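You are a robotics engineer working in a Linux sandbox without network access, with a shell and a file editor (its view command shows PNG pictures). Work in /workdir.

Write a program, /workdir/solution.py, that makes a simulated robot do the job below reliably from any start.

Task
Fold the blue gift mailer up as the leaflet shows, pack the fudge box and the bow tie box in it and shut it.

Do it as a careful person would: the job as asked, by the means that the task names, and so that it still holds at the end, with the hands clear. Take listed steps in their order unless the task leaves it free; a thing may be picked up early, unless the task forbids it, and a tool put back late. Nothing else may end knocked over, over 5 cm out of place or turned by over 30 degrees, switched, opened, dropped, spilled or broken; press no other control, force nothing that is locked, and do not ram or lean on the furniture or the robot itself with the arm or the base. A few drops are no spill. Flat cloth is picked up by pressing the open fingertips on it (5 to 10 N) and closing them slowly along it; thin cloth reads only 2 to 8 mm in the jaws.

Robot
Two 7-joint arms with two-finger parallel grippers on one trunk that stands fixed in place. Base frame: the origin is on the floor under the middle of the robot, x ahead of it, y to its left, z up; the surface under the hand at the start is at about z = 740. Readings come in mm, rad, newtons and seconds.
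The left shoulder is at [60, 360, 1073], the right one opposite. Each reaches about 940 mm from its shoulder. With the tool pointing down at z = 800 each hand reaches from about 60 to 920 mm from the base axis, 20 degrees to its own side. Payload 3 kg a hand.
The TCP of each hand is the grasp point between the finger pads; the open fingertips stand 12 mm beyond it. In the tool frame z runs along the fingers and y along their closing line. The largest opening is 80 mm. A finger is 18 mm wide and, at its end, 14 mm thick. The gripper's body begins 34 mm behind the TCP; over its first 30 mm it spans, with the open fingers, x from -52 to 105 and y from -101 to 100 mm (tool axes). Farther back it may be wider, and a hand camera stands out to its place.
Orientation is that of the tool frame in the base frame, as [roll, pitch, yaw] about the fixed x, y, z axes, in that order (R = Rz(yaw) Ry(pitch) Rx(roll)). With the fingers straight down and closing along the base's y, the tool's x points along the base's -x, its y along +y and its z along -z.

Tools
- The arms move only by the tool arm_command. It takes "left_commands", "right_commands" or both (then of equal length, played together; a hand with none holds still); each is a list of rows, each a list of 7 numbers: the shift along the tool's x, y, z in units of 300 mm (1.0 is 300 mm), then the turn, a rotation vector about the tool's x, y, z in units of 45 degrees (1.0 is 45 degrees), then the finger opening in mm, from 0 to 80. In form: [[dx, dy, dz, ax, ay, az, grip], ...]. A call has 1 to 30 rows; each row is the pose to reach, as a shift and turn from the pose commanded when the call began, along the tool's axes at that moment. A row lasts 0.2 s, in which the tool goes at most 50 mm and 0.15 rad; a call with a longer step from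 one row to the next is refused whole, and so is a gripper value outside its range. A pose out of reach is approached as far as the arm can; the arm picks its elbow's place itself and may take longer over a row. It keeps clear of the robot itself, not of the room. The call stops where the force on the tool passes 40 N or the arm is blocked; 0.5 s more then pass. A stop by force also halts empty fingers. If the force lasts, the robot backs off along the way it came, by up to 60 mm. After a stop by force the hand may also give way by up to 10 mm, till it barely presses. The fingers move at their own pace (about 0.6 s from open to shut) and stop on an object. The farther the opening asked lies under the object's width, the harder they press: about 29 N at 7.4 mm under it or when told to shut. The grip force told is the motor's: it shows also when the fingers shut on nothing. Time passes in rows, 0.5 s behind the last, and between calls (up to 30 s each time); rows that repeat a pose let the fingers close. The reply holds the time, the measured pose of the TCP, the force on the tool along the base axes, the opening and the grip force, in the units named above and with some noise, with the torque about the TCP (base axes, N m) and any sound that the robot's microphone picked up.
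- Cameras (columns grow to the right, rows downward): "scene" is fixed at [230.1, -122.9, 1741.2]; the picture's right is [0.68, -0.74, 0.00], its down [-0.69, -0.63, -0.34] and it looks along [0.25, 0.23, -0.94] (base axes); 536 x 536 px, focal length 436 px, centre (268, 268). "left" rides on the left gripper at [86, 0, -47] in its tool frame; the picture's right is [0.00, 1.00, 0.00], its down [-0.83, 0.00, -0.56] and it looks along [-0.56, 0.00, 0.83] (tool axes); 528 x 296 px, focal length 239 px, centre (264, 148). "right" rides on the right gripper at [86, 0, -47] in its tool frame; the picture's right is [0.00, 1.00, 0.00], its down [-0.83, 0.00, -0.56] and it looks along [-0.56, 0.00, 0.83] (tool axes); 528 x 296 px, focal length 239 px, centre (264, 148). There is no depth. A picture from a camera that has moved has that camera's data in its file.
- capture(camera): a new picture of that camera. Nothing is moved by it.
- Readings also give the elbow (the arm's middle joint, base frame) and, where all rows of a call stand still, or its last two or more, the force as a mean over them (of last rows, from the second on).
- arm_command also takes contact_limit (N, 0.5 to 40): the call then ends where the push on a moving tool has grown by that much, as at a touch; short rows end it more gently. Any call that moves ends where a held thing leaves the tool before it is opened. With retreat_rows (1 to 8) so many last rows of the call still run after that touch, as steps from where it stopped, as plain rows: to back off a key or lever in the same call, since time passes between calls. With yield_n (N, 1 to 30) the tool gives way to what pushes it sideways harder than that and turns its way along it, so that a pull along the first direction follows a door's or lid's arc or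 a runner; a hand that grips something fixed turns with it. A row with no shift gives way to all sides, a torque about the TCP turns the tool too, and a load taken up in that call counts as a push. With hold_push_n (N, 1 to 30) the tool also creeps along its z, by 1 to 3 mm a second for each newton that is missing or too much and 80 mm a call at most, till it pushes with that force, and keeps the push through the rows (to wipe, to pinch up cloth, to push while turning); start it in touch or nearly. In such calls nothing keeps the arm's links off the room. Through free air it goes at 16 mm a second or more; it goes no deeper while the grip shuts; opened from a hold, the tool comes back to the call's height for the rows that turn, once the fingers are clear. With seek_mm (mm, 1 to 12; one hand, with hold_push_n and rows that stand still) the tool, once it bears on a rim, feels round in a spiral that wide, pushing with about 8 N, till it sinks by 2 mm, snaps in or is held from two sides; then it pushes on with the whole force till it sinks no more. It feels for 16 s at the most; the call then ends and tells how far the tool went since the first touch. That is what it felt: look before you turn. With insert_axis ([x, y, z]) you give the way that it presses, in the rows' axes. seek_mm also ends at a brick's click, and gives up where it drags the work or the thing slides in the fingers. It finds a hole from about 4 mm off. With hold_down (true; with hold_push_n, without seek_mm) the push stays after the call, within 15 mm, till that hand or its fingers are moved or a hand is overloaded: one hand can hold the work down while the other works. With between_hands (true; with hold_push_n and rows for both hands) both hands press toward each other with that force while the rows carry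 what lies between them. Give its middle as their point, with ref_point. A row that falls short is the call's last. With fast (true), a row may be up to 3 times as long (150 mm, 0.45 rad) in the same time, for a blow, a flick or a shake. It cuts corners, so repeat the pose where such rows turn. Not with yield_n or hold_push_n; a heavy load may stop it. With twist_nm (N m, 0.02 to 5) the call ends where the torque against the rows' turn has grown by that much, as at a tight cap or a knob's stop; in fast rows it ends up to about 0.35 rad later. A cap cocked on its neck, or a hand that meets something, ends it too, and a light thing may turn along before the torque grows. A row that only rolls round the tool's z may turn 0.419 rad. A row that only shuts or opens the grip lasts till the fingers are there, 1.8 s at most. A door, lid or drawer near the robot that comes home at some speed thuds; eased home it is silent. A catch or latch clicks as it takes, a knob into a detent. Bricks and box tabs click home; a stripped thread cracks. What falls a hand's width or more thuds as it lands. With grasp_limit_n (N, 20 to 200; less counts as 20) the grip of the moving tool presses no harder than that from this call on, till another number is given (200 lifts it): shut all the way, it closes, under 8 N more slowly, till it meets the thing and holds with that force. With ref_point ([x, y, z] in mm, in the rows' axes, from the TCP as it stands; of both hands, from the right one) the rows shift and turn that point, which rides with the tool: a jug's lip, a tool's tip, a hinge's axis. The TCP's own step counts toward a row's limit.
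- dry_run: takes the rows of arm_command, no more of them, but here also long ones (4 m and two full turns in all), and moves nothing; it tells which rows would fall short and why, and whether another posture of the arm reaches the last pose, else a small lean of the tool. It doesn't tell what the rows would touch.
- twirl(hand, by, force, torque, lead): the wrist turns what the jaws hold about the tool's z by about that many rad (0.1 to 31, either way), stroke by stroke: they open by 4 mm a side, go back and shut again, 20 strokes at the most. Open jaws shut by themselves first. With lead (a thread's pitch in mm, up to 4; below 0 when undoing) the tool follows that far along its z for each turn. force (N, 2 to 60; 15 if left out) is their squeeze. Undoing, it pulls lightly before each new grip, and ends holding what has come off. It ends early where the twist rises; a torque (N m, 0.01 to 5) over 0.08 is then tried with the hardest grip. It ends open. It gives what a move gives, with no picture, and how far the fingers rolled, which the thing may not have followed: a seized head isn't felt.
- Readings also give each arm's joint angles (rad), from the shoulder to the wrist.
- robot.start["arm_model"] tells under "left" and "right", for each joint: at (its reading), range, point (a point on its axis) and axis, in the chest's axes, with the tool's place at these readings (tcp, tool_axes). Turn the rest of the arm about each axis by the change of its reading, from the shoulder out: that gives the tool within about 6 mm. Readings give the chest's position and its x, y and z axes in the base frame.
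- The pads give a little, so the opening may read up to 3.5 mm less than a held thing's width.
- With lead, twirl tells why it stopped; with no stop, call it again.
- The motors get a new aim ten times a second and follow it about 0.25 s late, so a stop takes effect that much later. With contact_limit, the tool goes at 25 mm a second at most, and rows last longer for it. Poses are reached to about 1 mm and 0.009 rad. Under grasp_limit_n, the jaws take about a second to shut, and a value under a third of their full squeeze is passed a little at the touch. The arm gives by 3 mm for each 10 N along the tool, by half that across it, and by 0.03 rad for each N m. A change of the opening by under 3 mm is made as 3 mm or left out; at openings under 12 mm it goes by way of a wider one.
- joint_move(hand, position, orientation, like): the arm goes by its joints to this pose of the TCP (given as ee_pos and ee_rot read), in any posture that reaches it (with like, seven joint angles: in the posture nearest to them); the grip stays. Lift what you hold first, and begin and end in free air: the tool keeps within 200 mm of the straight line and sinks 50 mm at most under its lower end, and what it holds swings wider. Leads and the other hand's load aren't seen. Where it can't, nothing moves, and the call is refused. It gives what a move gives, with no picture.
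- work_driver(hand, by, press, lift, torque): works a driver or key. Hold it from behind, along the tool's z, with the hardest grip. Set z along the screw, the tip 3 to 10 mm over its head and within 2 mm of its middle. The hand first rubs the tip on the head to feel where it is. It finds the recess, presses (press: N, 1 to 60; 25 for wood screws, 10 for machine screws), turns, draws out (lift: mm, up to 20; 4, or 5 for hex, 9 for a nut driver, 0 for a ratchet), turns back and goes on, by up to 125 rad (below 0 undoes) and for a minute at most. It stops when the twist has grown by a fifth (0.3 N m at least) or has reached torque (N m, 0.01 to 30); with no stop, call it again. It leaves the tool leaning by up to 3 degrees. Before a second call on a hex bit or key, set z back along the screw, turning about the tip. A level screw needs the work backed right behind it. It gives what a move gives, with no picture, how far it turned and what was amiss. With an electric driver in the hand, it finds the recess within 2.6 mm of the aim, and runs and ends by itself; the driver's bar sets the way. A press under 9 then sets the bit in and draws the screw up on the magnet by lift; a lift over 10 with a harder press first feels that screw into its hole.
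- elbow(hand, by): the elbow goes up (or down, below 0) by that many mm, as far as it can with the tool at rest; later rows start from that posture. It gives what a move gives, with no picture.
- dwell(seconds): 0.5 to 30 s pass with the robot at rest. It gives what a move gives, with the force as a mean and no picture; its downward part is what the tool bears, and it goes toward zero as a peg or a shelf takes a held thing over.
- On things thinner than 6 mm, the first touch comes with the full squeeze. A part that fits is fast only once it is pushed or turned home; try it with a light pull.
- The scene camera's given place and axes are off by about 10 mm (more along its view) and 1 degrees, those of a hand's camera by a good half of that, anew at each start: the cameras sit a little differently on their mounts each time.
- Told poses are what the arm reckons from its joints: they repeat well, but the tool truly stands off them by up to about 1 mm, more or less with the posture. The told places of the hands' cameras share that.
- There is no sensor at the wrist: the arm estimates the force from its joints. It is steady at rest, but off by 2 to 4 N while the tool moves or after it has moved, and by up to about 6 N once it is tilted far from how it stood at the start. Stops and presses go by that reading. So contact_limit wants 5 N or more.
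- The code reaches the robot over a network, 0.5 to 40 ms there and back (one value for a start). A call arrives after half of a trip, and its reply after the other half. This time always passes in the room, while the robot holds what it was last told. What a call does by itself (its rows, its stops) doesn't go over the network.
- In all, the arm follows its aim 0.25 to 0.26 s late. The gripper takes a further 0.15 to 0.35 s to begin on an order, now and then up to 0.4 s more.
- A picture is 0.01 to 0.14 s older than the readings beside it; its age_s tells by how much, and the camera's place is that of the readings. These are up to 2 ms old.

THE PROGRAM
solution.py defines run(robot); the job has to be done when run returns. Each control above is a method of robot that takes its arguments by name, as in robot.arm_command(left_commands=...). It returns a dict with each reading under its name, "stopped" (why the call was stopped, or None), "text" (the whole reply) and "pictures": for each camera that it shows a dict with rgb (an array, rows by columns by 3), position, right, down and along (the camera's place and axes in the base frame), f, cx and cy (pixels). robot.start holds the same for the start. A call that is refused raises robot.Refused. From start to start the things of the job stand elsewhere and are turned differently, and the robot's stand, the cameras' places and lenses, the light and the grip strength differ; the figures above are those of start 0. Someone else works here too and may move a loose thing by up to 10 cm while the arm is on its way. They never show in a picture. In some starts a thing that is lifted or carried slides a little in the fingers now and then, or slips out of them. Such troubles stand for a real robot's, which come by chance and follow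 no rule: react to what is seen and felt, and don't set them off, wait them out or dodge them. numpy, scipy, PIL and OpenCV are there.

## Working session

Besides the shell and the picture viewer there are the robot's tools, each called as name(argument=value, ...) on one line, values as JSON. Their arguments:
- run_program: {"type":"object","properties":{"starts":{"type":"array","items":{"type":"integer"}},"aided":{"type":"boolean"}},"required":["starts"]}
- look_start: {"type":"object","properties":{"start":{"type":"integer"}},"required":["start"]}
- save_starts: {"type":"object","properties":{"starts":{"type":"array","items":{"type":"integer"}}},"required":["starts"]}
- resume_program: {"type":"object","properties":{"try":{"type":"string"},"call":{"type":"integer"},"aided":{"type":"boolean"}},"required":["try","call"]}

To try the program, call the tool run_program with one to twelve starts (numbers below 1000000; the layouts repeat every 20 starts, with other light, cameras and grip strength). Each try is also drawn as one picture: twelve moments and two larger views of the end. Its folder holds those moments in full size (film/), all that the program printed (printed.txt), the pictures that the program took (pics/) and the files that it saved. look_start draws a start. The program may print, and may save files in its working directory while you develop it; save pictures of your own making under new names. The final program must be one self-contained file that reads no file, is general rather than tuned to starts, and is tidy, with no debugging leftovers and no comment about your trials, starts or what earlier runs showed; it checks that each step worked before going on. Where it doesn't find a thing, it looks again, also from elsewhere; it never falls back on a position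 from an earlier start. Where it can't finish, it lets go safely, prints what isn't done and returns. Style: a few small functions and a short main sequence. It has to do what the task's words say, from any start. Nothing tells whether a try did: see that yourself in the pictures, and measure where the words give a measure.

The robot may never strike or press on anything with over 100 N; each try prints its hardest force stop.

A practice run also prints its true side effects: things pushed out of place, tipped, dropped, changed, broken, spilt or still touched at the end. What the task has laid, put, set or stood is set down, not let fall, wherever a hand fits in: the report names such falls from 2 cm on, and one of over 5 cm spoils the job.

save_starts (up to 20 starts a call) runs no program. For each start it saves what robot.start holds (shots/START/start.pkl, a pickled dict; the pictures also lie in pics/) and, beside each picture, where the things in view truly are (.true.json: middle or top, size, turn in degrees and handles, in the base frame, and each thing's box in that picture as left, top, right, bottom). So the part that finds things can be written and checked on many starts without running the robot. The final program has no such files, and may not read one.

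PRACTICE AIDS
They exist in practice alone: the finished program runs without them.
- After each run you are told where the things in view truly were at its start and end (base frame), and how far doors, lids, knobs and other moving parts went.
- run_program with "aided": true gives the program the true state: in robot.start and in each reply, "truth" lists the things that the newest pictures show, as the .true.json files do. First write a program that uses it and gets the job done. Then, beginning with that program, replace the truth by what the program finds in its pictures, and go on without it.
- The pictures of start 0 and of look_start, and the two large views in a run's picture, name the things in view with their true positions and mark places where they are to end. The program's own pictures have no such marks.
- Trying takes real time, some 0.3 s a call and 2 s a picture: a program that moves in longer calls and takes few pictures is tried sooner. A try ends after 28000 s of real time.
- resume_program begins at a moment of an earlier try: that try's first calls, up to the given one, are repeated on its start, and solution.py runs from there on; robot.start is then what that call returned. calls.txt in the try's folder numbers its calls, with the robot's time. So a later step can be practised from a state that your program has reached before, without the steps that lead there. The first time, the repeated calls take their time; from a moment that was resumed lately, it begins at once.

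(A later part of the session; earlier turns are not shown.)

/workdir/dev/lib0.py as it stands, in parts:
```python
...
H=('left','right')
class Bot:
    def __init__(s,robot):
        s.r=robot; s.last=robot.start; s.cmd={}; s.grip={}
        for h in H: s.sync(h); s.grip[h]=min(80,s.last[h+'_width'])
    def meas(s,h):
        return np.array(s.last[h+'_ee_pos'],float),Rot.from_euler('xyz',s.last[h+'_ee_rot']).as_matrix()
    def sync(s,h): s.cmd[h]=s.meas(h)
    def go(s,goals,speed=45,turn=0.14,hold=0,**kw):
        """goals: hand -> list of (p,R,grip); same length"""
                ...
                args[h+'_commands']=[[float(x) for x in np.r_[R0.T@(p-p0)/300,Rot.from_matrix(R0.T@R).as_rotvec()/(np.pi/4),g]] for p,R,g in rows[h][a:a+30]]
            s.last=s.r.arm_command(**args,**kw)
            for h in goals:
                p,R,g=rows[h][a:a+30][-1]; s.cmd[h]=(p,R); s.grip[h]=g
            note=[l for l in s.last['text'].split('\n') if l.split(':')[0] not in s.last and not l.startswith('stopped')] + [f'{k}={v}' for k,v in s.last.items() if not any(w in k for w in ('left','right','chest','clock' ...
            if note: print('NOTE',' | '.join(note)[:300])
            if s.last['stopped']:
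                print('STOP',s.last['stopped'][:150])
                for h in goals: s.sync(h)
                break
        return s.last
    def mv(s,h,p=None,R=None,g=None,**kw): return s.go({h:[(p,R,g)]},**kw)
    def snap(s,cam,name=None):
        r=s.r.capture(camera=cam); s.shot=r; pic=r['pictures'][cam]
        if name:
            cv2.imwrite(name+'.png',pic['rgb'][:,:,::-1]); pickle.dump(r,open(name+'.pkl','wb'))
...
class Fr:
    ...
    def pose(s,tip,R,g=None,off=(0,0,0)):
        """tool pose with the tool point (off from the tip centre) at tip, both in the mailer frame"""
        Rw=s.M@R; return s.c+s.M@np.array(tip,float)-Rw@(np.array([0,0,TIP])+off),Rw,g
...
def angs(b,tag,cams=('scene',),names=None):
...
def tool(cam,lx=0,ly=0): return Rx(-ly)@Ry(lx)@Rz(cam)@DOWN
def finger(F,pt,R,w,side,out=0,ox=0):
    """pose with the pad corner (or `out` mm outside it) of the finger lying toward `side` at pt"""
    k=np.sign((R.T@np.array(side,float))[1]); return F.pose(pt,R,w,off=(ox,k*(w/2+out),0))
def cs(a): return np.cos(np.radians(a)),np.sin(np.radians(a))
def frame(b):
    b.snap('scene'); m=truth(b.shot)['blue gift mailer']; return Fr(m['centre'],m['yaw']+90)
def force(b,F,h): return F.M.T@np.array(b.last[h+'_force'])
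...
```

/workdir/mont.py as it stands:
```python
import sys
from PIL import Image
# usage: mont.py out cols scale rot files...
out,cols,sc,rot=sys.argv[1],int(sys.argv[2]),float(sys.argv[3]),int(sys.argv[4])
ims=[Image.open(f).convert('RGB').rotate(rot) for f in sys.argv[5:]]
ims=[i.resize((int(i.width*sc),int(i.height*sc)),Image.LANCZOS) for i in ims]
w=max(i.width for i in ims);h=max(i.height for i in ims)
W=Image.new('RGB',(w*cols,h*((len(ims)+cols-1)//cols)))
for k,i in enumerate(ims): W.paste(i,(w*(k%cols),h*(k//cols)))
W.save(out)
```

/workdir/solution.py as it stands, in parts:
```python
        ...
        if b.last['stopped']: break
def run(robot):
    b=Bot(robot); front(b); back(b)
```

run_program(starts=[12], aided=true)

```text
start 12: the program ran to its end; ended at 45 s after 43 calls; force stops 0; side effects: none; picture: runs/014_start12/film.png
truly, at the start (base frame, mm): blue gift mailer middle [453.0, 1.0, 741.0], turned -92.0 degrees; fudge box middle [481.0, -343.0, 749.0], turned 102.0 degrees; blue gift mailer inside top [457.0, 1.0, 743.0], turned -92.0 degrees; bow tie box middle [493.0, 328.0, 749.0], turned 135.0 degrees; blue gift mailer left inner wall middle [459.0, 195.0, 741.0], turned to 0.0 degrees (shut 90.0, open 0.0); blue gift mailer left back ear middle [543.0, 114.0, 741.0], turned to 0.0 degrees (shut 90.0, open 0.0); blue gift mailer left wall top middle [458.0, 161.0, 741.0], turned to 0.0 degrees (shut 90.0, open 0.0); blue gift mailer left outer wall middle [457.0, 126.0, 741.0], turned to -0.0 degrees (shut 90.0, open 0.0); blue gift mailer right inner wall middle [448.0, -193.0, 741.0], turned to 0.0 degrees (shut 90.0, open 0.0); blue gift mailer left lid wing middle [631.0, 101.0, 741.0], turned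 to 0.0 degrees (shut 90.0, open 0.0); blue gift mailer right lid wing middle [625.0, -109.0, 741.0], turned to 0.0 degrees (shut 90.0, open 0.0); blue gift mailer right back ear middle [537.0, -116.0, 741.0], turned to 0.0 degrees (shut 90.0, open 0.0); blue gift mailer right wall top middle [449.0, -159.0, 741.0], turned to 0.0 degrees (shut 90.0, open 0.0); blue gift mailer right outer wall middle [450.0, -124.0, 741.0], turned to -0.0 degrees (shut 90.0, open 0.0); blue gift mailer left front ear middle [370.0, 118.0, 741.0], turned to -0.0 degrees (shut 90.0, open 0.0); blue gift mailer back wall middle [541.0, -1.0, 741.0], turned to -0.0 degrees (shut 90.0, open 0.0)
truly, at the end (base frame, mm): blue gift mailer middle [456.0, 2.0, 742.0], turned -91.0 degrees; fudge box middle [481.0, -343.0, 749.0], turned 102.0 degrees; blue gift mailer inside top [460.0, 1.0, 743.0], turned -91.0 degrees; bow tie box middle [493.0, 328.0, 749.0], turned 135.0 degrees; blue gift mailer left inner wall middle [459.0, 196.0, 742.0], turned to 0.2 degrees (shut 90.0, open 0.0); blue gift mailer left front ear middle [371.0, 118.0, 742.0], turned to 1.0 degrees (shut 90.0, open 0.0); blue gift mailer left wall top middle [458.0, 161.0, 742.0], turned to -0.1 degrees (shut 90.0, open 0.0); blue gift mailer left outer wall middle [458.0, 127.0, 742.0], turned to -0.1 degrees (shut 90.0, open 0.0); blue gift mailer left back ear middle [544.0, 115.0, 742.0], turned to -0.0 degrees (shut 90.0, open 0.0); blue gift mailer front wall middle [368.0, 3.0, 742.0], turned to 0.9 degrees (shut 90.0, open 0.0); blue gift mailer left lid wing middle [632.0, 104.0, 742.0], turned to 0.1 degrees (shut 90.0, open 0.0); blue gift mailer back wall middle [544.0, 0.0, 742.0], turned to -0.1 degrees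 (shut 90.0, open 0.0); blue gift mailer right front ear middle [368.0, -112.0, 742.0], turned to -0.0 degrees (shut 90.0, open 0.0); blue gift mailer lid middle [631.0, -1.0, 742.0], turned to 0.1 degrees (shut 90.0, open 0.0); blue gift mailer right outer wall middle [454.0, -123.0, 742.0], turned to -0.0 degrees (shut 90.0, open 0.0)
truly, parts that move: blue gift mailer left inner wall turns from 90 (shut) to 0 (open) degrees: 0 at the start, 0 to 0.4 on the way, 0.2 at the end; blue gift mailer left back ear turns from 90 (shut) to 0 (open) degrees: 0 at the start, 0 to 0 on the way, -0 at the end; blue gift mailer left wall top turns from 90 (shut) to 0 (open) degrees: 0 at the start, -0.2 to 0 on the way, -0.1 at the end; blue gift mailer left outer wall turns from 90 (shut) to 0 (open) degrees: -0 at the start, -0.4 to -0 on the way, -0.1 at the end; blue gift mailer right inner wall turns from 90 (shut) to 0 (open) degrees: 0 at the start, 0 to 0.1 on the way, 0.1 at the end; blue gift mailer left lid wing turns from 90 (shut) to 0 (open) degrees: 0 at the start, 0 to 0.1 on the way, 0.1 at the end; blue gift mailer right lid wing turns from 90 (shut) to 0 (open) degrees: 0 at the start, 0 to 0 on the way, 0 at the end; blue gift mailer right back ear turns from 90 (shut) to 0 (open) degrees: 0 at the start, 0 to 0 on the way, 0 at the end
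down [-2.9 -1.7 25.9] [ 0.7 -0.1  1.9]
pre [ 0.8 -1.2 25.2] [-9.2 -1.2  5.1]
pre ([454.0, 1.0, 742.0], -91.0, 0) 
[-0.2 -0.3 -0.4]
a45 ([458.0, 1.0, 742.0], -91.0, 0) fw=1 lfe=1
[-0.5  0.9 -0.9]
a90 ([458.0, 1.0, 742.0], -91.0, 0) fw=1 lfe=1
[-0.5  0.9 -0.8]
a137 ([458.0, 1.0, 742.0], -91.0, 0) fw=1 lfe=1
free ([458.0, 1.0, 742.0], -91.0, 0) fw=1 lfe=1
STOP stopped in row 1 (left hand): the arm was blocked (arm near the other arm); the commanded pose is now the measured one
down [1.5 0.1 1.7] [-0.3  1.   0.1]
pre [1.5 0.2 1.7] [ 0.1  0.2 -0.3]
pre ([456.0, 2.0, 742.0], -91.0, 0) fw=1 lfe=1
a75 ([456.0, 2.0, 742.0], -91.0, 0) fw=1 lfe=1
w 35.1 [-0.1  0.5 -0.2]
pinch ([456.0, 2.0, 742.0], -91.0, 0) fw=1 lfe=1
(45, 18, 30) [0.1 0.2 0.6] [-0.05, -0.07, -0.03]
 ([456.0, 2.0, 742.0], -91.0, 0) fw=1 lfe=1
(90, 18, 0) [-0.3 -0.5 -0.7] [0.09, -0.06, 0.11]
 ([456.0, 2.0, 742.0], -91.0, 0) fw=1 lfe=1
(90, 18, -15) [-0.   0.4 -0.5] [-0.13, 0.08, -0.18]
 ([456.0, 2.0, 742.0], -91.0, 0) fw=1 lfe=1
(90, 18, -30) [0.2 0.7 0.3] [0.03, 0.08, 0.0]
 ([456.0, 2.0, 742.0], -91.0, 0) fw=1 lfe=1
```

```bash
cd /workdir && cat runs/014_start12/calls.txt | cut -c1-150 | head -30; ls runs/014_start12/pics | grep png
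```

```text
1 0.0 s capture
2 3.1 s arm_command
3 5.0 s arm_command
4 7.3 s arm_command
5 9.7 s arm_command
6 9.7 s capture
7 12.0 s arm_command
8 12.0 s capture
9 13.5 s arm_command
10 13.6 s capture
11 14.3 s arm_command
12 14.3 s capture
13 15.0 s arm_command
14 15.0 s capture
15 15.1 s capture
16 17.1 s arm_command
17 17.1 s capture
18 17.7 s arm_command
19 18.4 s arm_command
20 19.1 s arm_command
21 19.9 s arm_command
22 20.6 s arm_command
23 22.9 s arm_command
24 22.9 s capture
25 26.5 s arm_command
26 26.5 s capture
27 28.7 s arm_command
28 28.7 s capture
29 30.0 s arm_command
30 32.6 s arm_command
000_left.png
000_right.png
000_scene.png
001_scene.png
007_right.png
009_right.png
012_right.png
014_right.png
016_right.png
017_scene.png
019_scene.png
027_right.png
029_right.png
032_right.png
038_right.png
039_scene.png
041_right.png
042_scene.png
044_right.png
045_scene.png
047_right.png
048_scene.png
```

View /workdir/runs/014_start12/film.png

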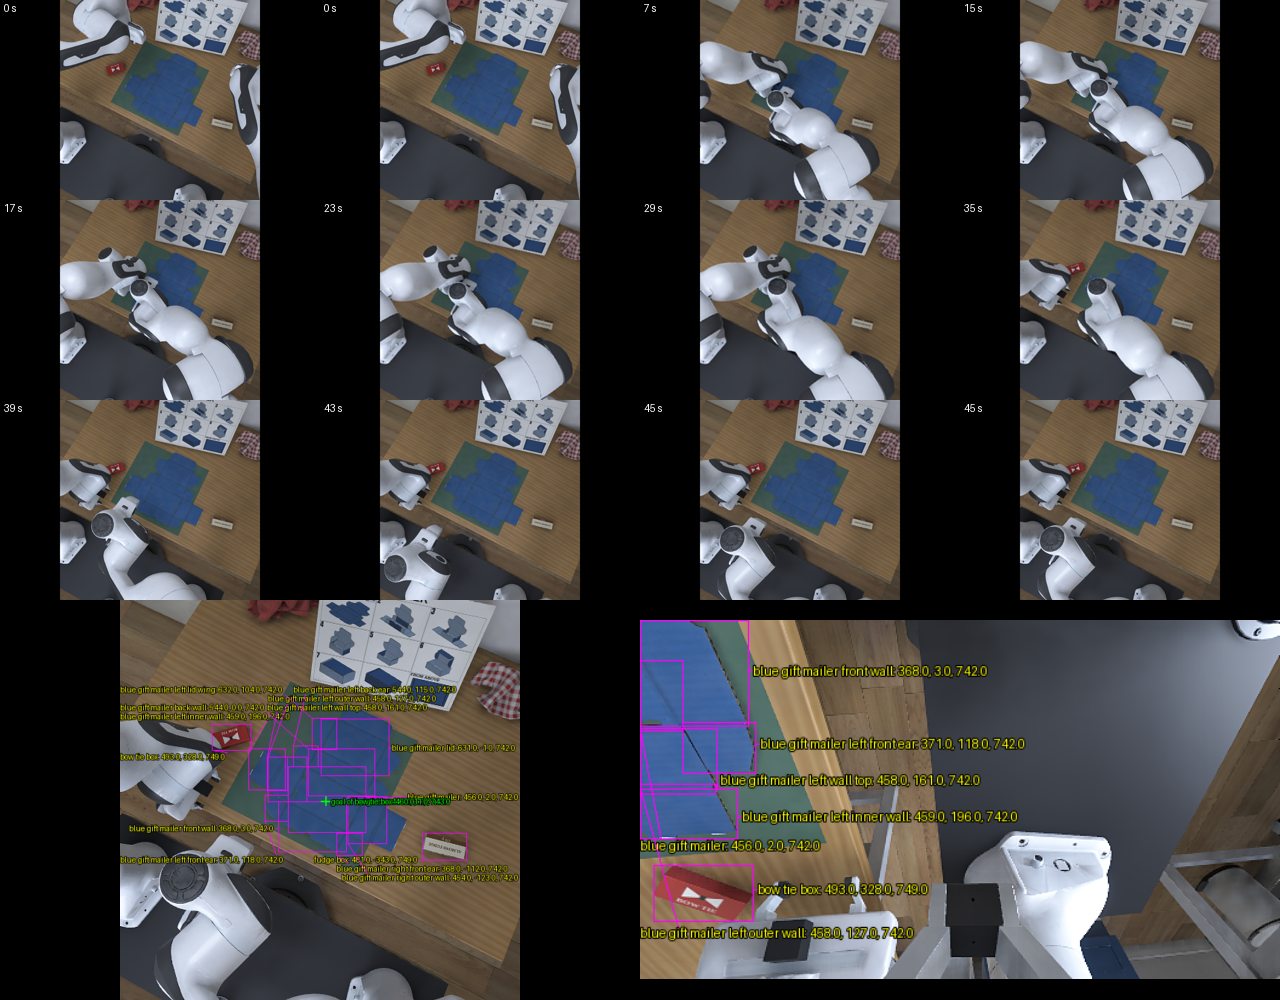

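```bash
cd /workdir && python3 mont.py pics/a.png 2 1.3 0 runs/014_start12/pics/007_right.png runs/014_start12/pics/009_right.png; cat runs/014_start12/pics/007_right.json | head -c 600
```

```text
{"position": [370.3, -5.4, 803.2], "right": [-0.9981, 0.0296, -0.0532], "down": [-0.0054, 0.8273, 0.5618], "along": [0.0606, 0.561, -0.8256], "f": 239.3, "cx": 264.0, "cy": 148.0, "age_s": 0.018}
```

View /workdir/pics/a.png

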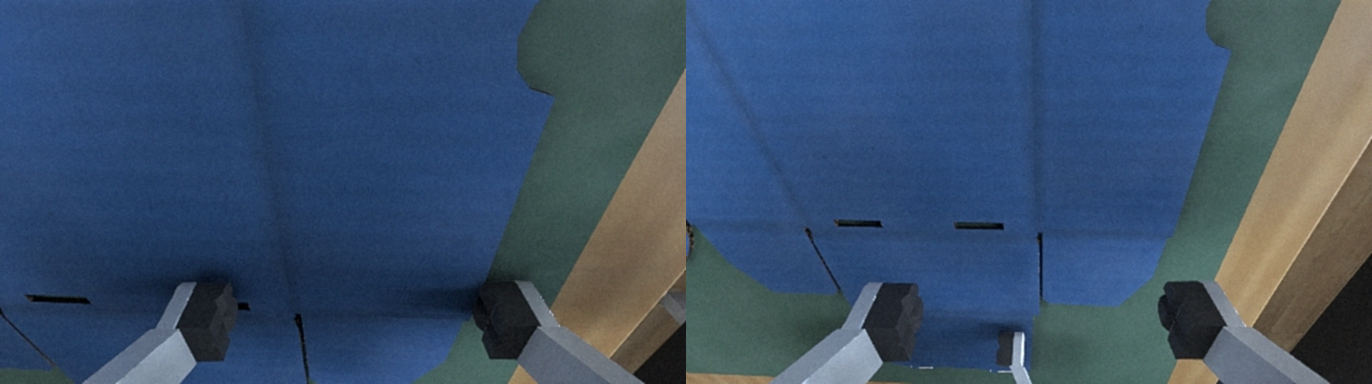

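```bash
cd /workdir
python3 - <<'EOF'
s=open('/workdir/dev/lib0.py').read()
s=s.replace("""                for h in goals: s.sync(h)
                break
""","""                for h in goals: s.sync(h)
                if 'contact_limit' not in kw: raise Halt()
                break
            for h in goals:
                e=s.meas(h)[0]-s.cmd[h][0]; er=Rot.from_matrix(s.meas(h)[1].T@s.cmd[h][1]).magnitude()
                if np.linalg.norm(e)>14 or er>.09: print('SHORT',h,e,round(er,2),s.last[h+'_joint angles']); raise Halt()
""").replace("class Bot:","class Halt(Exception): pass\nclass Bot:")
s+='''
def run(robot):
    try: main(Bot(robot))
    except Halt: print('halted')
def err(b,F,h): return F.M.T@(b.meas(h)[0]-b.cmd[h][0])
'''
open('/workdir/dev/lib0.py','w').write(s)
EOF
cat > dev/y2.py <<'EOF'
def hold(b,F,h,x,y,z=-8):
    s=1 if h=='left' else -1; R=tool(-90*s,ly=23*s)
    return lambda zz=z:F.pose([x,y,zz],R,70,off=(9,0,0))
def main(b):
    F=frame(b); H_=hold(b,F,'left',0,190)
    pad=lambda u,z,t=3.5:finger(F,[-56.6-u,70,z],tool(90,lx=-t),80,(-1,0,0))
    b.go({'left':[H_(150)],'right':[finger(F,[-130,0,150],tool(90),80,(-1,0,0))]})
    b.go({'left':[H_(20)],'right':[pad(72,15)]},speed=25); b.sync('left'); b.sync('right')
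    b.go({'left':[H_()],'right':[pad(72,0)]},speed=4,hold=2)
    def rep(tag):
        print(tag,'F',force(b,F,'right'),'e',err(b,F,'right'),'| L',force(b,F,'left'),err(b,F,'left'),end=' '); angs(b,'',('right',))
    rep('down')
    for u in (64,62,60,59): b.go({'right':[pad(u,0)]},speed=2); rep(u)
    for a,d,t in ((2,4,3.5),(4,4,5),(7,4,10),(10,4.5,15),(15,5,15),(20,6,15),(25,8,15),(30,10,15),(45,12,15),(60,13,10),(75,13,3),(90,13,3),(110,13,3),(125,13,3),(137,13,3)):
        c,s=cs(a); r=62.8-d; b.go({'right':[pad(r*c+1.5*s,1.5+r*s-1.5*c,t)]},speed=7,turn=.05); rep(a)
    b.go({'right':[pad(0,55),pad(30,55),pad(30,120)]},speed=15); angs(b,'free',('right','scene'))
    b.go({'left':[H_(20),H_(120)]},speed=25); angs(b,'end')
EOF
cat dev/lib0.py dev/y2.py > solution.py
```

```text
(no output)
```

run_program(starts=[12], aided=true)

```text
start 12: the program ran to its end; ended at 22 s after 38 calls; force stops 0; side effects: post box left inner is still touched; picture: runs/015_start12/film.png
truly, at the start (base frame, mm): blue gift mailer middle [453.0, 1.0, 741.0], turned -92.0 degrees; fudge box middle [481.0, -343.0, 749.0], turned 102.0 degrees; blue gift mailer inside top [457.0, 1.0, 743.0], turned -92.0 degrees; bow tie box middle [493.0, 328.0, 749.0], turned 135.0 degrees; blue gift mailer left inner wall middle [459.0, 195.0, 741.0], turned to 0.0 degrees (shut 90.0, open 0.0); blue gift mailer left back ear middle [543.0, 114.0, 741.0], turned to 0.0 degrees (shut 90.0, open 0.0); blue gift mailer left wall top middle [458.0, 161.0, 741.0], turned to 0.0 degrees (shut 90.0, open 0.0); blue gift mailer left outer wall middle [457.0, 126.0, 741.0], turned to -0.0 degrees (shut 90.0, open 0.0); blue gift mailer right inner wall middle [448.0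, -193.0, 741.0], turned to 0.0 degrees (shut 90.0, open 0.0); blue gift mailer left lid wing middle [631.0, 101.0, 741.0], turned to 0.0 degrees (shut 90.0, open 0.0); blue gift mailer right lid wing middle [625.0, -109.0, 741.0], turned to 0.0 degrees (shut 90.0, open 0.0); blue gift mailer right back ear middle [537.0, -116.0, 741.0], turned to 0.0 degrees (shut 90.0, open 0.0); blue gift mailer right wall top middle [449.0, -159.0, 741.0], turned to 0.0 degrees (shut 90.0, open 0.0); blue gift mailer right outer wall middle [450.0, -124.0, 741.0], turned to -0.0 degrees (shut 90.0, open 0.0); blue gift mailer left front ear middle [370.0, 118.0, 741.0], turned to -0.0 degrees (shut 90.0, open 0.0); blue gift mailer back wall middle [541.0, -1.0, 741.0], turned to -0.0 degrees (shut 90.0, open 0.0)
truly, at the end (base frame, mm): blue gift mailer middle [457.0, 1.0, 742.0], turned -91.0 degrees; fudge box middle [481.0, -343.0, 749.0], turned 102.0 degrees; blue gift mailer inside top [461.0, 1.0, 743.0], turned -91.0 degrees; bow tie box middle [493.0, 328.0, 749.0], turned 135.0 degrees; blue gift mailer left inner wall middle [460.0, 195.0, 741.0], turned to 0.3 degrees (shut 90.0, open 0.0); blue gift mailer left wall top middle [460.0, 161.0, 741.0], turned to -0.0 degrees (shut 90.0, open 0.0); blue gift mailer left outer wall middle [459.0, 126.0, 742.0], turned to -0.4 degrees (shut 90.0, open 0.0); blue gift mailer left front ear middle [372.0, 118.0, 742.0], turned to 0.0 degrees (shut 90.0, open 0.0); blue gift mailer left back ear middle [546.0, 115.0, 742.0], turned to -0.0 degrees (shut 90.0, open 0.0); blue gift mailer front wall middle [370.0, 3.0, 742.0], turned to 0.7 degrees (shut 90.0, open 0.0); blue gift mailer back wall middle [545.0, 0.0, 742.0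], turned to -0.0 degrees (shut 90.0, open 0.0); blue gift mailer left lid wing middle [634.0, 104.0, 742.0], turned to 0.0 degrees (shut 90.0, open 0.0); blue gift mailer right outer wall middle [455.0, -124.0, 742.0], turned to 0.2 degrees (shut 90.0, open 0.0); blue gift mailer lid middle [632.0, -1.0, 742.0], turned to 0.0 degrees (shut 90.0, open 0.0); blue gift mailer right back ear middle [542.0, -115.0, 742.0], turned to 0.1 degrees (shut 90.0, open 0.0); blue gift mailer right wall top middle [455.0, -159.0, 742.0], turned to -0.0 degrees (shut 90.0, open 0.0)
truly, parts that move: blue gift mailer left inner wall turns from 90 (shut) to 0 (open) degrees: 0 at the start, 0 to 0.9 on the way, 0.3 at the end; blue gift mailer left back ear turns from 90 (shut) to 0 (open) degrees: 0 at the start, 0 to 0 on the way, -0 at the end; blue gift mailer left wall top turns from 90 (shut) to 0 (open) degrees: 0 at the start, -0.2 to 0.5 on the way, -0 at the end; blue gift mailer left outer wall turns from 90 (shut) to 0 (open) degrees: -0 at the start, -1.7 to -0 on the way, -0.4 at the end; blue gift mailer right inner wall turns from 90 (shut) to 0 (open) degrees: 0 at the start, 0 to 0 on the way, 0 at the end; blue gift mailer left lid wing turns from 90 (shut) to 0 (open) degrees: 0 at the start, 0 to 0 on the way, 0 at the end; blue gift mailer right lid wing turns from 90 (shut) to 0 (open) degrees: 0 at the start, 0 to 0 on the way, 0 at the end; blue gift mailer right back ear turns from 90 (shut) to 0 (open) degrees: 0 at the start, 0 to 0.1 on the way, 0.1 at the end
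down F [ 0.3 -0.5  2.4] e [0.1 0.7 1.3] | L [-4.7  0.1 28.9] [ 0.4  0.7 10.4]  ([453.0, 1.0, 742.0], -92.0, 0) 
64 F [-2.   0.1  2.6] e [-1.  -0.1  1.2] | L [-4.6  0.  28.9] [ 0.4  0.7 10.4]  ([453.0, 1.0, 742.0], -92.0, 0) 
62 F [-4.2 -1.2  3.3] e [-1.5 -0.1  0.9] | L [-4.6  0.  29. ] [ 0.4  0.7 10.4]  ([453.0, 1.0, 742.0], -92.0, 0) 
60 F [-7.1 -1.7  4. ] e [-3.3  0.   0.8] | L [-4.   0.2 28.5] [ 0.4  0.7 10.4]  ([453.0, 1.0, 742.0], -92.0, 0) 
59 F [-8.4 -1.6  4. ] e [-3.4 -0.1  0.9] | L [-4.1 -0.3 28.8] [ 0.9  0.8 10.4]  ([455.0, 1.0, 742.0], -91.0, 0) 
2 F [-6.1 -1.6  0.5] e [-2.9 -0.6 -1.1] | L [-2.7 -1.3 28.3] [ 1.1  0.8 10.5]  ([456.0, 1.0, 742.0], -91.0, 0) 
4 F [-4.3 -2.5 -0.9] e [-2.4 -0.4 -1.3] | L [-1.9 -0.6 27.8] [ 1.3  1.  10.5]  ([456.0, 1.0, 742.0], -91.0, 0) fw=2
7 F [-5.6  0.7 -2.1] e [-2.2 -0.6 -0.8] | L [-1.4 -0.9 27.4] [ 1.5  1.  10.5]  ([456.0, 1.0, 743.0], -91.0, 0) fw=3 liw=1 low=-2
10 F [-0.3 -0.   0.1] e [0.2 0.7 0. ] | L [-1.2 -0.7 28.9] [ 1.7  0.9 10.6]  ([457.0, 1.0, 742.0], -91.0, 0) fw=1
15 F [ 0.3 -0.3 -0.2] e [-0.   0.4  0.3] | L [-1.1 -0.8 28.8] [ 1.7  0.9 10.6]  ([457.0, 1.0, 742.0], -91.0, 0) fw=1
20 F [-0.   0.7  0. ] e [-0.4  0.3  0.2] | L [-1.1 -0.6 28.9] [ 1.7  0.9 10.6]  ([457.0, 1.0, 742.0], -91.0, 0) fw=1
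25 F [0.1 0.4 0.7] e [-0.2  0.6  0.3] | L [-1.5 -0.7 29.4] [ 1.7  0.9 10.6]  ([457.0, 1.0, 742.0], -91.0, 0) fw=1
30 F [0.2 1.  0. ] e [-0.7 -0.   0.1] | L [-0.9 -0.9 28.5] [ 1.7  0.9 10.6]  ([457.0, 1.0, 742.0], -91.0, 0) fw=1
45 F [-0.8 -0.  -0.5] e [-0.6  0.2 -0.3] | L [-1.3 -0.4 29.1] [ 1.7  0.9 10.6]  ([457.0, 1.0, 742.0], -91.0, 0) fw=1
60 F [0.4 0.1 0.1] e [-1.1  0.7 -0. ] | L [-1.  -0.6 28.9] [ 1.7  0.9 10.6]  ([457.0, 1.0, 742.0], -91.0, 0) fw=1
75 F [-0.   0.6 -0.1] e [-0.3  0.4 -0.3] | L [-0.7 -0.8 27.9] [ 1.7  0.9 10.6]  ([457.0, 1.0, 742.0], -91.0, 0) fw=1
90 F [-0.4  0.3  0.6] e [-2.5  0.9 -0.2] | L [-1.  -0.2 28.5] [ 1.7  0.9 10.6]  ([457.0, 1.0, 742.0], -91.0, 0) fw=1
SHORT right [-19.9   1.7   2.2] 0.01 [0.625, 0.52, 0.22, 2.138, -0.328, 0.485, -0.433]
halted
```

```bash
cd /workdir
cat > dev/y3.py <<'EOF'
def roll(b,F,h,hinge,o,L,cam,sink=6,extra=1.0,cams=None):
    o=np.array([*o,0.]); hinge=np.array([*hinge,0.]); Z=np.array([0,0,1.])
    def pose(u,z,rho,w): return finger(F,hinge+o*u+Z*z,Rot.from_rotvec(np.cross(o,Z)*np.radians(rho)).as_matrix()@tool(cam),w,o)
    def arc(a,w,d=1.5):
        c,s=cs(a); zb=(L-d)*s+.5; rho=np.degrees(np.arcsin((zb-3)/(w+14)))
        return pose((L-d)*c,zb-sink,rho+extra,w)
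    w0=min(80,L+20)
    b.go({h:[pose(L+4,120,-1,w0)]}); b.go({h:[pose(L+4,12,-1,w0)]},speed=25); b.sync(h)
    def rep(tag):
        p,R=b.meas(h); w=b.last[h+'_width']; k=np.sign((R.T@F.M@o)[1]); B=F.M.T@(p+R@[0,k*w/2,12]-F.c)-hinge
        print(tag,'F',force(b,F,h),'g',b.last[h+'_grasp_force'],'w',w,'B',np.array([B@o,B[2]]),'rho %.1f'%np.degrees(np.arcsin((F.M.T@R[:,2])@o)),end=' '); angs(b,'',(h,))
    b.go({h:[arc(0,w0,-4)]},speed=4,hold=2); rep('down')
    b.go({h:[arc(0,w0-9)]},speed=3,hold=3); rep('grip')
    b.go({h:[arc(4,w0-12),arc(9,w0-12),arc(15,w0-15)]},speed=6,turn=.06); rep('15')
    b.go({h:[arc(23,w0-15),arc(31,w0-18),arc(38,w0-18),arc(45,w0-21)]},speed=6,turn=.06); rep('45')
    b.go({h:[arc(35,w0-9,-3),arc(25,w0,-6),pose(L+8,45,10,w0),pose(L+8,100,0,w0)]},speed=15); angs(b,'free',(h,))
def main(b):
    b.mv('left',[450,330,1050])
    roll(b,frame(b),'right',(-56.6,-45),(-1,0),62.8,90)
    roll(b,frame(b),'right',(228.8,-20),(1,0),56.7,90)
    roll(b,frame(b),'right',(0,-162),(0,-1),61,0)
    b.mv('right',[450,-330,1050])
    roll(b,frame(b),'left',(0,162),(0,1),61,0,sink=8,extra=1.5)
    b.mv('left',[450,330,1050]); angs(b,'end'); b.r.dwell(seconds=.5)
EOF
cat dev/lib0.py dev/y3.py > solution.py
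```

```text
(no output)
```

run_program(starts=[12], aided=true)

```text
start 12: the program ran to its end; ended at 11 s after 9 calls; force stops 1, the hardest at 40 N; side effects: post box is still touched; picture: runs/016_start12/film.png
truly, at the start (base frame, mm): blue gift mailer middle [453.0, 1.0, 741.0], turned -92.0 degrees; fudge box middle [481.0, -343.0, 749.0], turned 102.0 degrees; blue gift mailer inside top [457.0, 1.0, 743.0], turned -92.0 degrees; bow tie box middle [493.0, 328.0, 749.0], turned 135.0 degrees; blue gift mailer left inner wall middle [459.0, 195.0, 741.0], turned to 0.0 degrees (shut 90.0, open 0.0); blue gift mailer left back ear middle [543.0, 114.0, 741.0], turned to 0.0 degrees (shut 90.0, open 0.0); blue gift mailer left wall top middle [458.0, 161.0, 741.0], turned to 0.0 degrees (shut 90.0, open 0.0); blue gift mailer left outer wall middle [457.0, 126.0, 741.0], turned to -0.0 degrees (shut 90.0, open 0.0); blue gift mailer right inner wall middle [448.0, -193.0, 741.0], turned to 0.0 degrees (shut 90.0, open 0.0); blue gift mailer left lid wing middle [631.0, 101.0, 741.0], turned to 0.0 degrees (shut 90.0, open 0.0); blue gift mailer right lid wing middle [625.0, -109.0, 741.0], turned to 0.0 degrees (shut 90.0, open 0.0); blue gift mailer right back ear middle [537.0, -116.0, 741.0], turned to 0.0 degrees (shut 90.0, open 0.0); blue gift mailer right wall top middle [449.0, -159.0, 741.0], turned to 0.0 degrees (shut 90.0, open 0.0); blue gift mailer right outer wall middle [450.0, -124.0, 741.0], turned to -0.0 degrees (shut 90.0, open 0.0); blue gift mailer left front ear middle [370.0, 118.0, 741.0], turned to -0.0 degrees (shut 90.0, open 0.0); blue gift mailer back wall middle [541.0, -1.0, 741.0],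 turned to -0.0 degrees (shut 90.0, open 0.0)
truly, at the end (base frame, mm): blue gift mailer middle [462.0, 1.0, 742.0], turned -92.0 degrees; fudge box middle [481.0, -343.0, 749.0], turned 102.0 degrees; bow tie box middle [493.0, 328.0, 749.0], turned 135.0 degrees; blue gift mailer front wall middle [374.0, 3.0, 742.0], turned to 0.2 degrees (shut 90.0, open 0.0); blue gift mailer right front ear middle [372.0, -112.0, 742.0], turned to 0.0 degrees (shut 90.0, open 0.0); blue gift mailer right outer wall middle [459.0, -124.0, 742.0], turned to 0.0 degrees (shut 90.0, open 0.0); blue gift mailer right wall top middle [458.0, -159.0, 742.0], turned to 0.0 degrees (shut 90.0, open 0.0); blue gift mailer left front ear middle [378.0, 118.0, 742.0], turned to 0.0 degrees (shut 90.0, open 0.0); blue gift mailer right inner wall middle [457.0, -193.0, 742.0], turned to 0.0 degrees (shut 90.0, open 0.0); blue gift mailer back wall middle [550.0, -1.0, 742.0], turned to -0.0 degrees (shut 90.0, open 0.0); blue gift mailer right back ear middle [546.0, -116.0, 742.0], turned to 0.1 degrees (shut 90.0, open 0.0); blue gift mailer left outer wall middle [465.0, 126.0, 742.0], turned to 0.0 degrees (shut 90.0, open 0.0); blue gift mailer left wall top middle [466.0, 161.0, 742.0], turned to -0.0 degrees (shut 90.0, open 0.0); blue gift mailer left back ear middle [552.0, 113.0, 742.0], turned to 0.0 degrees (shut 90.0, open 0.0); blue gift mailer left inner wall middle [467.0, 195.0, 742.0], turned to -0.0 degrees (shut 90.0, open 0.0); blue gift mailer lid middle [637.0, -4.0, 741.0], turned to -0.0 degrees (shut 90.0, open 0.0)
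truly, parts that move: blue gift mailer left inner wall turns from 90 (shut) to 0 (open) degrees: 0 at the start, 0 to 0 on the way, -0 at the end; blue gift mailer left back ear turns from 90 (shut) to 0 (open) degrees: 0 at the start, 0 to 0 on the way, 0 at the end; blue gift mailer left wall top turns from 90 (shut) to 0 (open) degrees: 0 at the start, 0 to 0 on the way, -0 at the end; blue gift mailer left outer wall turns from 90 (shut) to 0 (open) degrees: -0 at the start, -0 to -0 on the way, 0 at the end; blue gift mailer right inner wall turns from 90 (shut) to 0 (open) degrees: 0 at the start, 0 to 0 on the way, 0 at the end; blue gift mailer left lid wing turns from 90 (shut) to 0 (open) degrees: 0 at the start, 0 to 0 on the way, 0 at the end; blue gift mailer right lid wing turns from 90 (shut) to 0 (open) degrees: 0 at the start, 0 to 0 on the way, 0 at the end; blue gift mailer right back ear turns from 90 (shut) to 0 (open) degrees: 0 at the start, 0 to 0.1 on the way, 0.1 at the end
down F [-2.8 -3.4 15.3] g 0.0 w 79.8 B [65.2  0.6] rho -1.5  ([454.0, 1.0, 741.0], -92.0, 0) 
grip F [-3.8 -1.7 16.6] g 6.3 w 72.5 B [60.6  1.1] rho -1.5  ([455.0, 2.0, 741.0], -92.0, 0) 
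STOP stopped in row 4 (right hand): the force on the tool passed its limit at 40 N (the readings are from after the stop); the commanded pose is now the me
halted
```

```bash
cd /workdir && cat runs/016_start12/calls.txt; cat runs/016_start12/printed.txt | cut -c1-400; ls runs/016_start12/film runs/016_start12/pics
```

```text
1 1.3 s arm_command
2 1.4 s capture
3 4.8 s arm_command
4 6.4 s arm_command
5 8.3 s arm_command
6 8.3 s capture
7 9.6 s arm_command
8 9.6 s capture
9 10.9 s arm_command
down F [-2.8 -3.4 15.3] g 0.0 w 79.8 B [65.2  0.6] rho -1.5  ([454.0, 1.0, 741.0], -92.0, 0) 
grip F [-3.8 -1.7 16.6] g 6.3 w 72.5 B [60.6  1.1] rho -1.5  ([455.0, 2.0, 741.0], -92.0, 0) 
STOP stopped in row 4 (right hand): the force on the tool passed its limit at 40 N (the readings are from after the stop); the commanded pose is now the me
halted
runs/016_start12/film:
00_0s.png
01_0s.png
02_1s.png
03_1s.png
04_1s.png
05_1s.png
06_6s.png
07_6s.png
08_6s.png
09_6s.png
10_11s.png
11_11s.png

runs/016_start12/pics:
000_left.json
000_left.png
000_right.json
000_right.png
000_scene.json
000_scene.png
002_scene.json
002_scene.png
007_right.json
007_right.png
009_right.json
009_right.png
```

View /workdir/runs/016_start12/film.png

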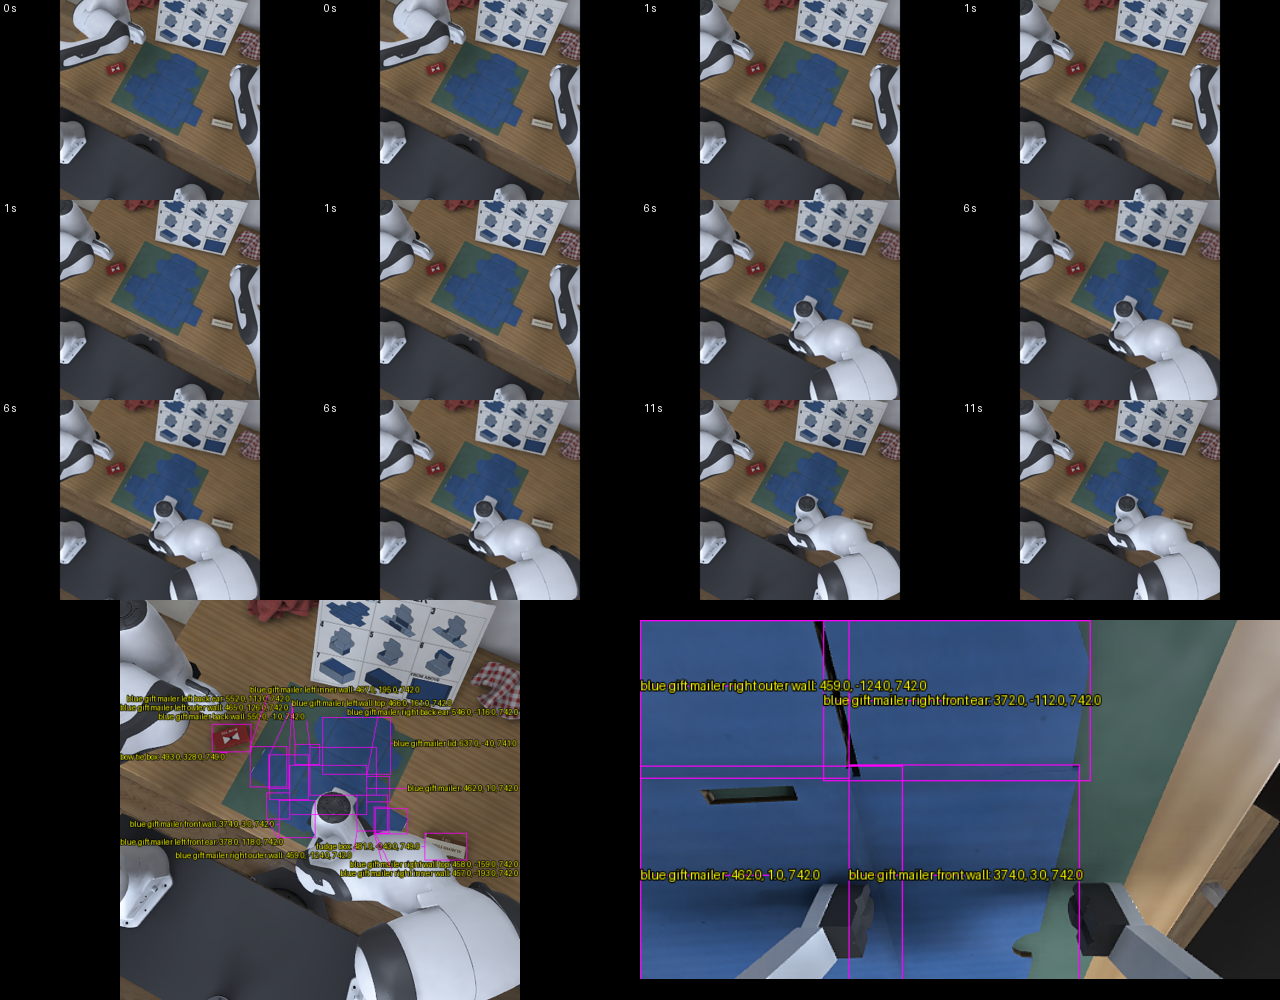

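```bash
cd /workdir && python3 - <<'EOF'
s=open('dev/y3.py').read()
a=s.index("    b.go({h:[arc(4,w0-12)"); e=s.index("    b.go({h:[arc(35,w0-9")
s=s[:a]+"""    for a,dw in ((2,12),(5,12),(10,15),(17,15),(25,18),(35,18),(45,21)):
        b.go({h:[arc(a,w0-dw)]},speed=3,turn=.015); rep(a)
"""+s[e:]
s=s.replace("""    roll(b,frame(b),'right',(228.8,-20),(1,0),56.7,90)
    roll(b,frame(b),'right',(0,-162),(0,-1),61,0)
    b.mv('right',[450,-330,1050])
    roll(b,frame(b),'left',(0,162),(0,1),61,0,sink=8,extra=1.5)
""","""    roll(b,frame(b),'right',(0,-162),(0,-1),61,0)
    b.mv('right',[450,-330,1050])
""")
open('dev/y3.py','w').write(s)
EOF
cat dev/lib0.py dev/y3.py > solution.py
```

```text
(no output)
```

run_program(starts=[12], aided=true)

```text
start 12: the program ran to its end; ended at 51 s after 51 calls; force stops 0; side effects: none; picture: runs/017_start12/film.png
truly, at the start (base frame, mm): blue gift mailer middle [453.0, 1.0, 741.0], turned -92.0 degrees; fudge box middle [481.0, -343.0, 749.0], turned 102.0 degrees; blue gift mailer inside top [457.0, 1.0, 743.0], turned -92.0 degrees; bow tie box middle [493.0, 328.0, 749.0], turned 135.0 degrees; blue gift mailer left inner wall middle [459.0, 195.0, 741.0], turned to 0.0 degrees (shut 90.0, open 0.0); blue gift mailer left back ear middle [543.0, 114.0, 741.0], turned to 0.0 degrees (shut 90.0, open 0.0); blue gift mailer left wall top middle [458.0, 161.0, 741.0], turned to 0.0 degrees (shut 90.0, open 0.0); blue gift mailer left outer wall middle [457.0, 126.0, 741.0], turned to -0.0 degrees (shut 90.0, open 0.0); blue gift mailer right inner wall middle [448.0, -193.0, 741.0], turned to 0.0 degrees (shut 90.0, open 0.0); blue gift mailer left lid wing middle [631.0, 101.0, 741.0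], turned to 0.0 degrees (shut 90.0, open 0.0); blue gift mailer right lid wing middle [625.0, -109.0, 741.0], turned to 0.0 degrees (shut 90.0, open 0.0); blue gift mailer right back ear middle [537.0, -116.0, 741.0], turned to 0.0 degrees (shut 90.0, open 0.0); blue gift mailer right wall top middle [449.0, -159.0, 741.0], turned to 0.0 degrees (shut 90.0, open 0.0); blue gift mailer right outer wall middle [450.0, -124.0, 741.0], turned to -0.0 degrees (shut 90.0, open 0.0); blue gift mailer left front ear middle [370.0, 118.0, 741.0], turned to -0.0 degrees (shut 90.0, open 0.0); blue gift mailer back wall middle [541.0, -1.0, 741.0], turned to -0.0 degrees (shut 90.0, open 0.0)
truly, at the end (base frame, mm): blue gift mailer middle [465.0, 17.0, 742.0], turned -91.0 degrees; fudge box middle [481.0, -343.0, 749.0], turned 102.0 degrees; blue gift mailer inside top [469.0, 17.0, 743.0], turned -91.0 degrees; bow tie box middle [493.0, 328.0, 749.0], turned 135.0 degrees; blue gift mailer left inner wall middle [469.0, 211.0, 742.0], turned to 0.0 degrees (shut 90.0, open 0.0); blue gift mailer left wall top middle [468.0, 177.0, 742.0], turned to 0.0 degrees (shut 90.0, open 0.0); blue gift mailer right inner wall middle [461.0, -177.0, 742.0], turned to -0.1 degrees (shut 90.0, open 0.0); blue gift mailer left outer wall middle [468.0, 142.0, 742.0], turned to 0.0 degrees (shut 90.0, open 0.0); blue gift mailer right wall top middle [462.0, -143.0, 742.0], turned to 0.5 degrees (shut 90.0, open 0.0); blue gift mailer left front ear middle [381.0, 134.0, 742.0], turned to 0.1 degrees (shut 90.0, open 0.0); blue gift mailer right outer wall middle [462.0, -108.0, 742.0], turned to -0.0 degrees (shut 90.0, open 0.0); blue gift mailer left back ear middle [554.0, 130.0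, 742.0], turned to 0.1 degrees (shut 90.0, open 0.0); blue gift mailer right front ear middle [376.0, -96.0, 742.0], turned to 0.0 degrees (shut 90.0, open 0.0); blue gift mailer right back ear middle [549.0, -100.0, 742.0], turned to 0.1 degrees (shut 90.0, open 0.0); blue gift mailer left lid wing middle [642.0, 119.0, 742.0], turned to 0.0 degrees (shut 90.0, open 0.0); blue gift mailer right lid wing middle [638.0, -92.0, 742.0], turned to 0.0 degrees (shut 90.0, open 0.0)
truly, parts that move: blue gift mailer left inner wall turns from 90 (shut) to 0 (open) degrees: 0 at the start, 0 to 0 on the way, 0 at the end; blue gift mailer left back ear turns from 90 (shut) to 0 (open) degrees: 0 at the start, 0 to 0.1 on the way, 0.1 at the end; blue gift mailer left wall top turns from 90 (shut) to 0 (open) degrees: 0 at the start, 0 to 0 on the way, 0 at the end; blue gift mailer left outer wall turns from 90 (shut) to 0 (open) degrees: -0 at the start, -0 to 0.1 on the way, 0 at the end; blue gift mailer right inner wall turns from 90 (shut) to 0 (open) degrees: 0 at the start, -0.4 to 7.7 on the way, -0.1 at the end; blue gift mailer left lid wing turns from 90 (shut) to 0 (open) degrees: 0 at the start, 0 to 0 on the way, 0 at the end; blue gift mailer right lid wing turns from 90 (shut) to 0 (open) degrees: 0 at the start, 0 to 0 on the way, 0 at the end; blue gift mailer right back ear turns from 90 (shut) to 0 (open) degrees: 0 at the start, 0 to 0.1 on the way, 0.1 at the end
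down F [-1.8 -3.  16. ] g 0.1 w 79.8 B [65.8  0.5] rho -1.6  ([453.0, 1.0, 741.0], -92.0, 0) 
grip F [-3.1 -1.6 16.4] g 3.1 w 71.3 B [60.2  0.7] rho -1.5  ([456.0, 2.0, 741.0], -92.0, 0) 
2 F [ 2.1 -0.3 13.2] g 9.0 w 70.8 B [59.9  1.9] rho -0.6  ([456.0, 2.0, 741.0], -92.0, 0) fw=1
5 F [ 1.5  1.8 12.5] g 7.5 w 70.8 B [60.3  5.1] rho 1.7  ([456.0, 2.0, 741.0], -92.0, 0) fw=4
10 F [ 2.   0.3 10.4] g 0.0 w 64.7 B [57.7  9.8] rho 5.8  ([458.0, 2.0, 741.0], -92.0, 0) 
17 F [ 0.5 -0.2 10.4] g 0.0 w 64.4 B [56.5 17. ] rho 11.1  ([458.0, 2.0, 741.0], -92.0, 0) 
25 F [ 1.8  1.9 12.1] g 0.1 w 60.9 B [51.9 24.5] rho 17.5  ([457.0, 2.0, 741.0], -92.0, 0) 
35 F [-1.4  1.1 14.1] g 0.0 w 60.3 B [47.8 33.5] rho 25.4  ([457.0, 2.0, 741.0], -92.0, 0) 
45 F [-1.5  1.8 17.4] g 0.1 w 59.7 B [41.7 42.6] rho 34.1  ([457.0, 2.0, 741.0], -92.0, 0) 
free ([465.0, 1.0, 742.0], -91.0, 0) 
down F [-6.3 -4.1 18.3] g 0.0 w 79.5 B [64.3  0.7] rho -1.5  ([465.0, 1.0, 742.0], -91.0, 0) 
grip F [-2.3 -5.4 17. ] g 10.5 w 74.2 B [61.6  0.7] rho -1.6  ([465.0, 1.0, 741.0], -91.0, 0) 
2 F [-3.  -2.9 15.6] g 8.5 w 70.5 B [60.4  2.3] rho -0.3  ([465.0, 2.0, 741.0], -91.0, 0) rwt=1
5 F [-2.4 -1.  14.4] g 7.7 w 70.5 B [60.3  5.1] rho 1.8  ([465.0, 2.0, 741.0], -91.0, 0) riw=2 rwt=2
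10 F [-0.7 -0.4 12.9] g 12.1 w 68.1 B [59.6  9.9] rho 5.5  ([465.0, 2.0, 741.0], -91.0, 0) riw=4 rwt=4
17 F [-3.2 -2.4 14. ] g 9.8 w 67.6 B [58.2 16.8] rho 10.5  ([465.0, 2.0, 741.0], -91.0, 0) riw=8 rwt=7
25 F [-2.6 -2.8 13.7] g 0.1 w 60.9 B [53.5 24.1] rho 17.5  ([465.0, 6.0, 741.0], -91.0, 0) 
35 F [-1.8 -4.3 16.6] g 0.1 w 60.3 B [49.  32.4] rho 24.7  ([465.0, 7.0, 741.0], -91.0, 0) 
45 F [-2.1 -5.  18. ] g 0.1 w 59.7 B [43.2 41.7] rho 33.2  ([465.0, 7.0, 741.0], -91.0, 0) 
free ([465.0, 17.0, 742.0], -91.0, 0) 
end ([465.0, 17.0, 742.0], -91.0, 0)
```

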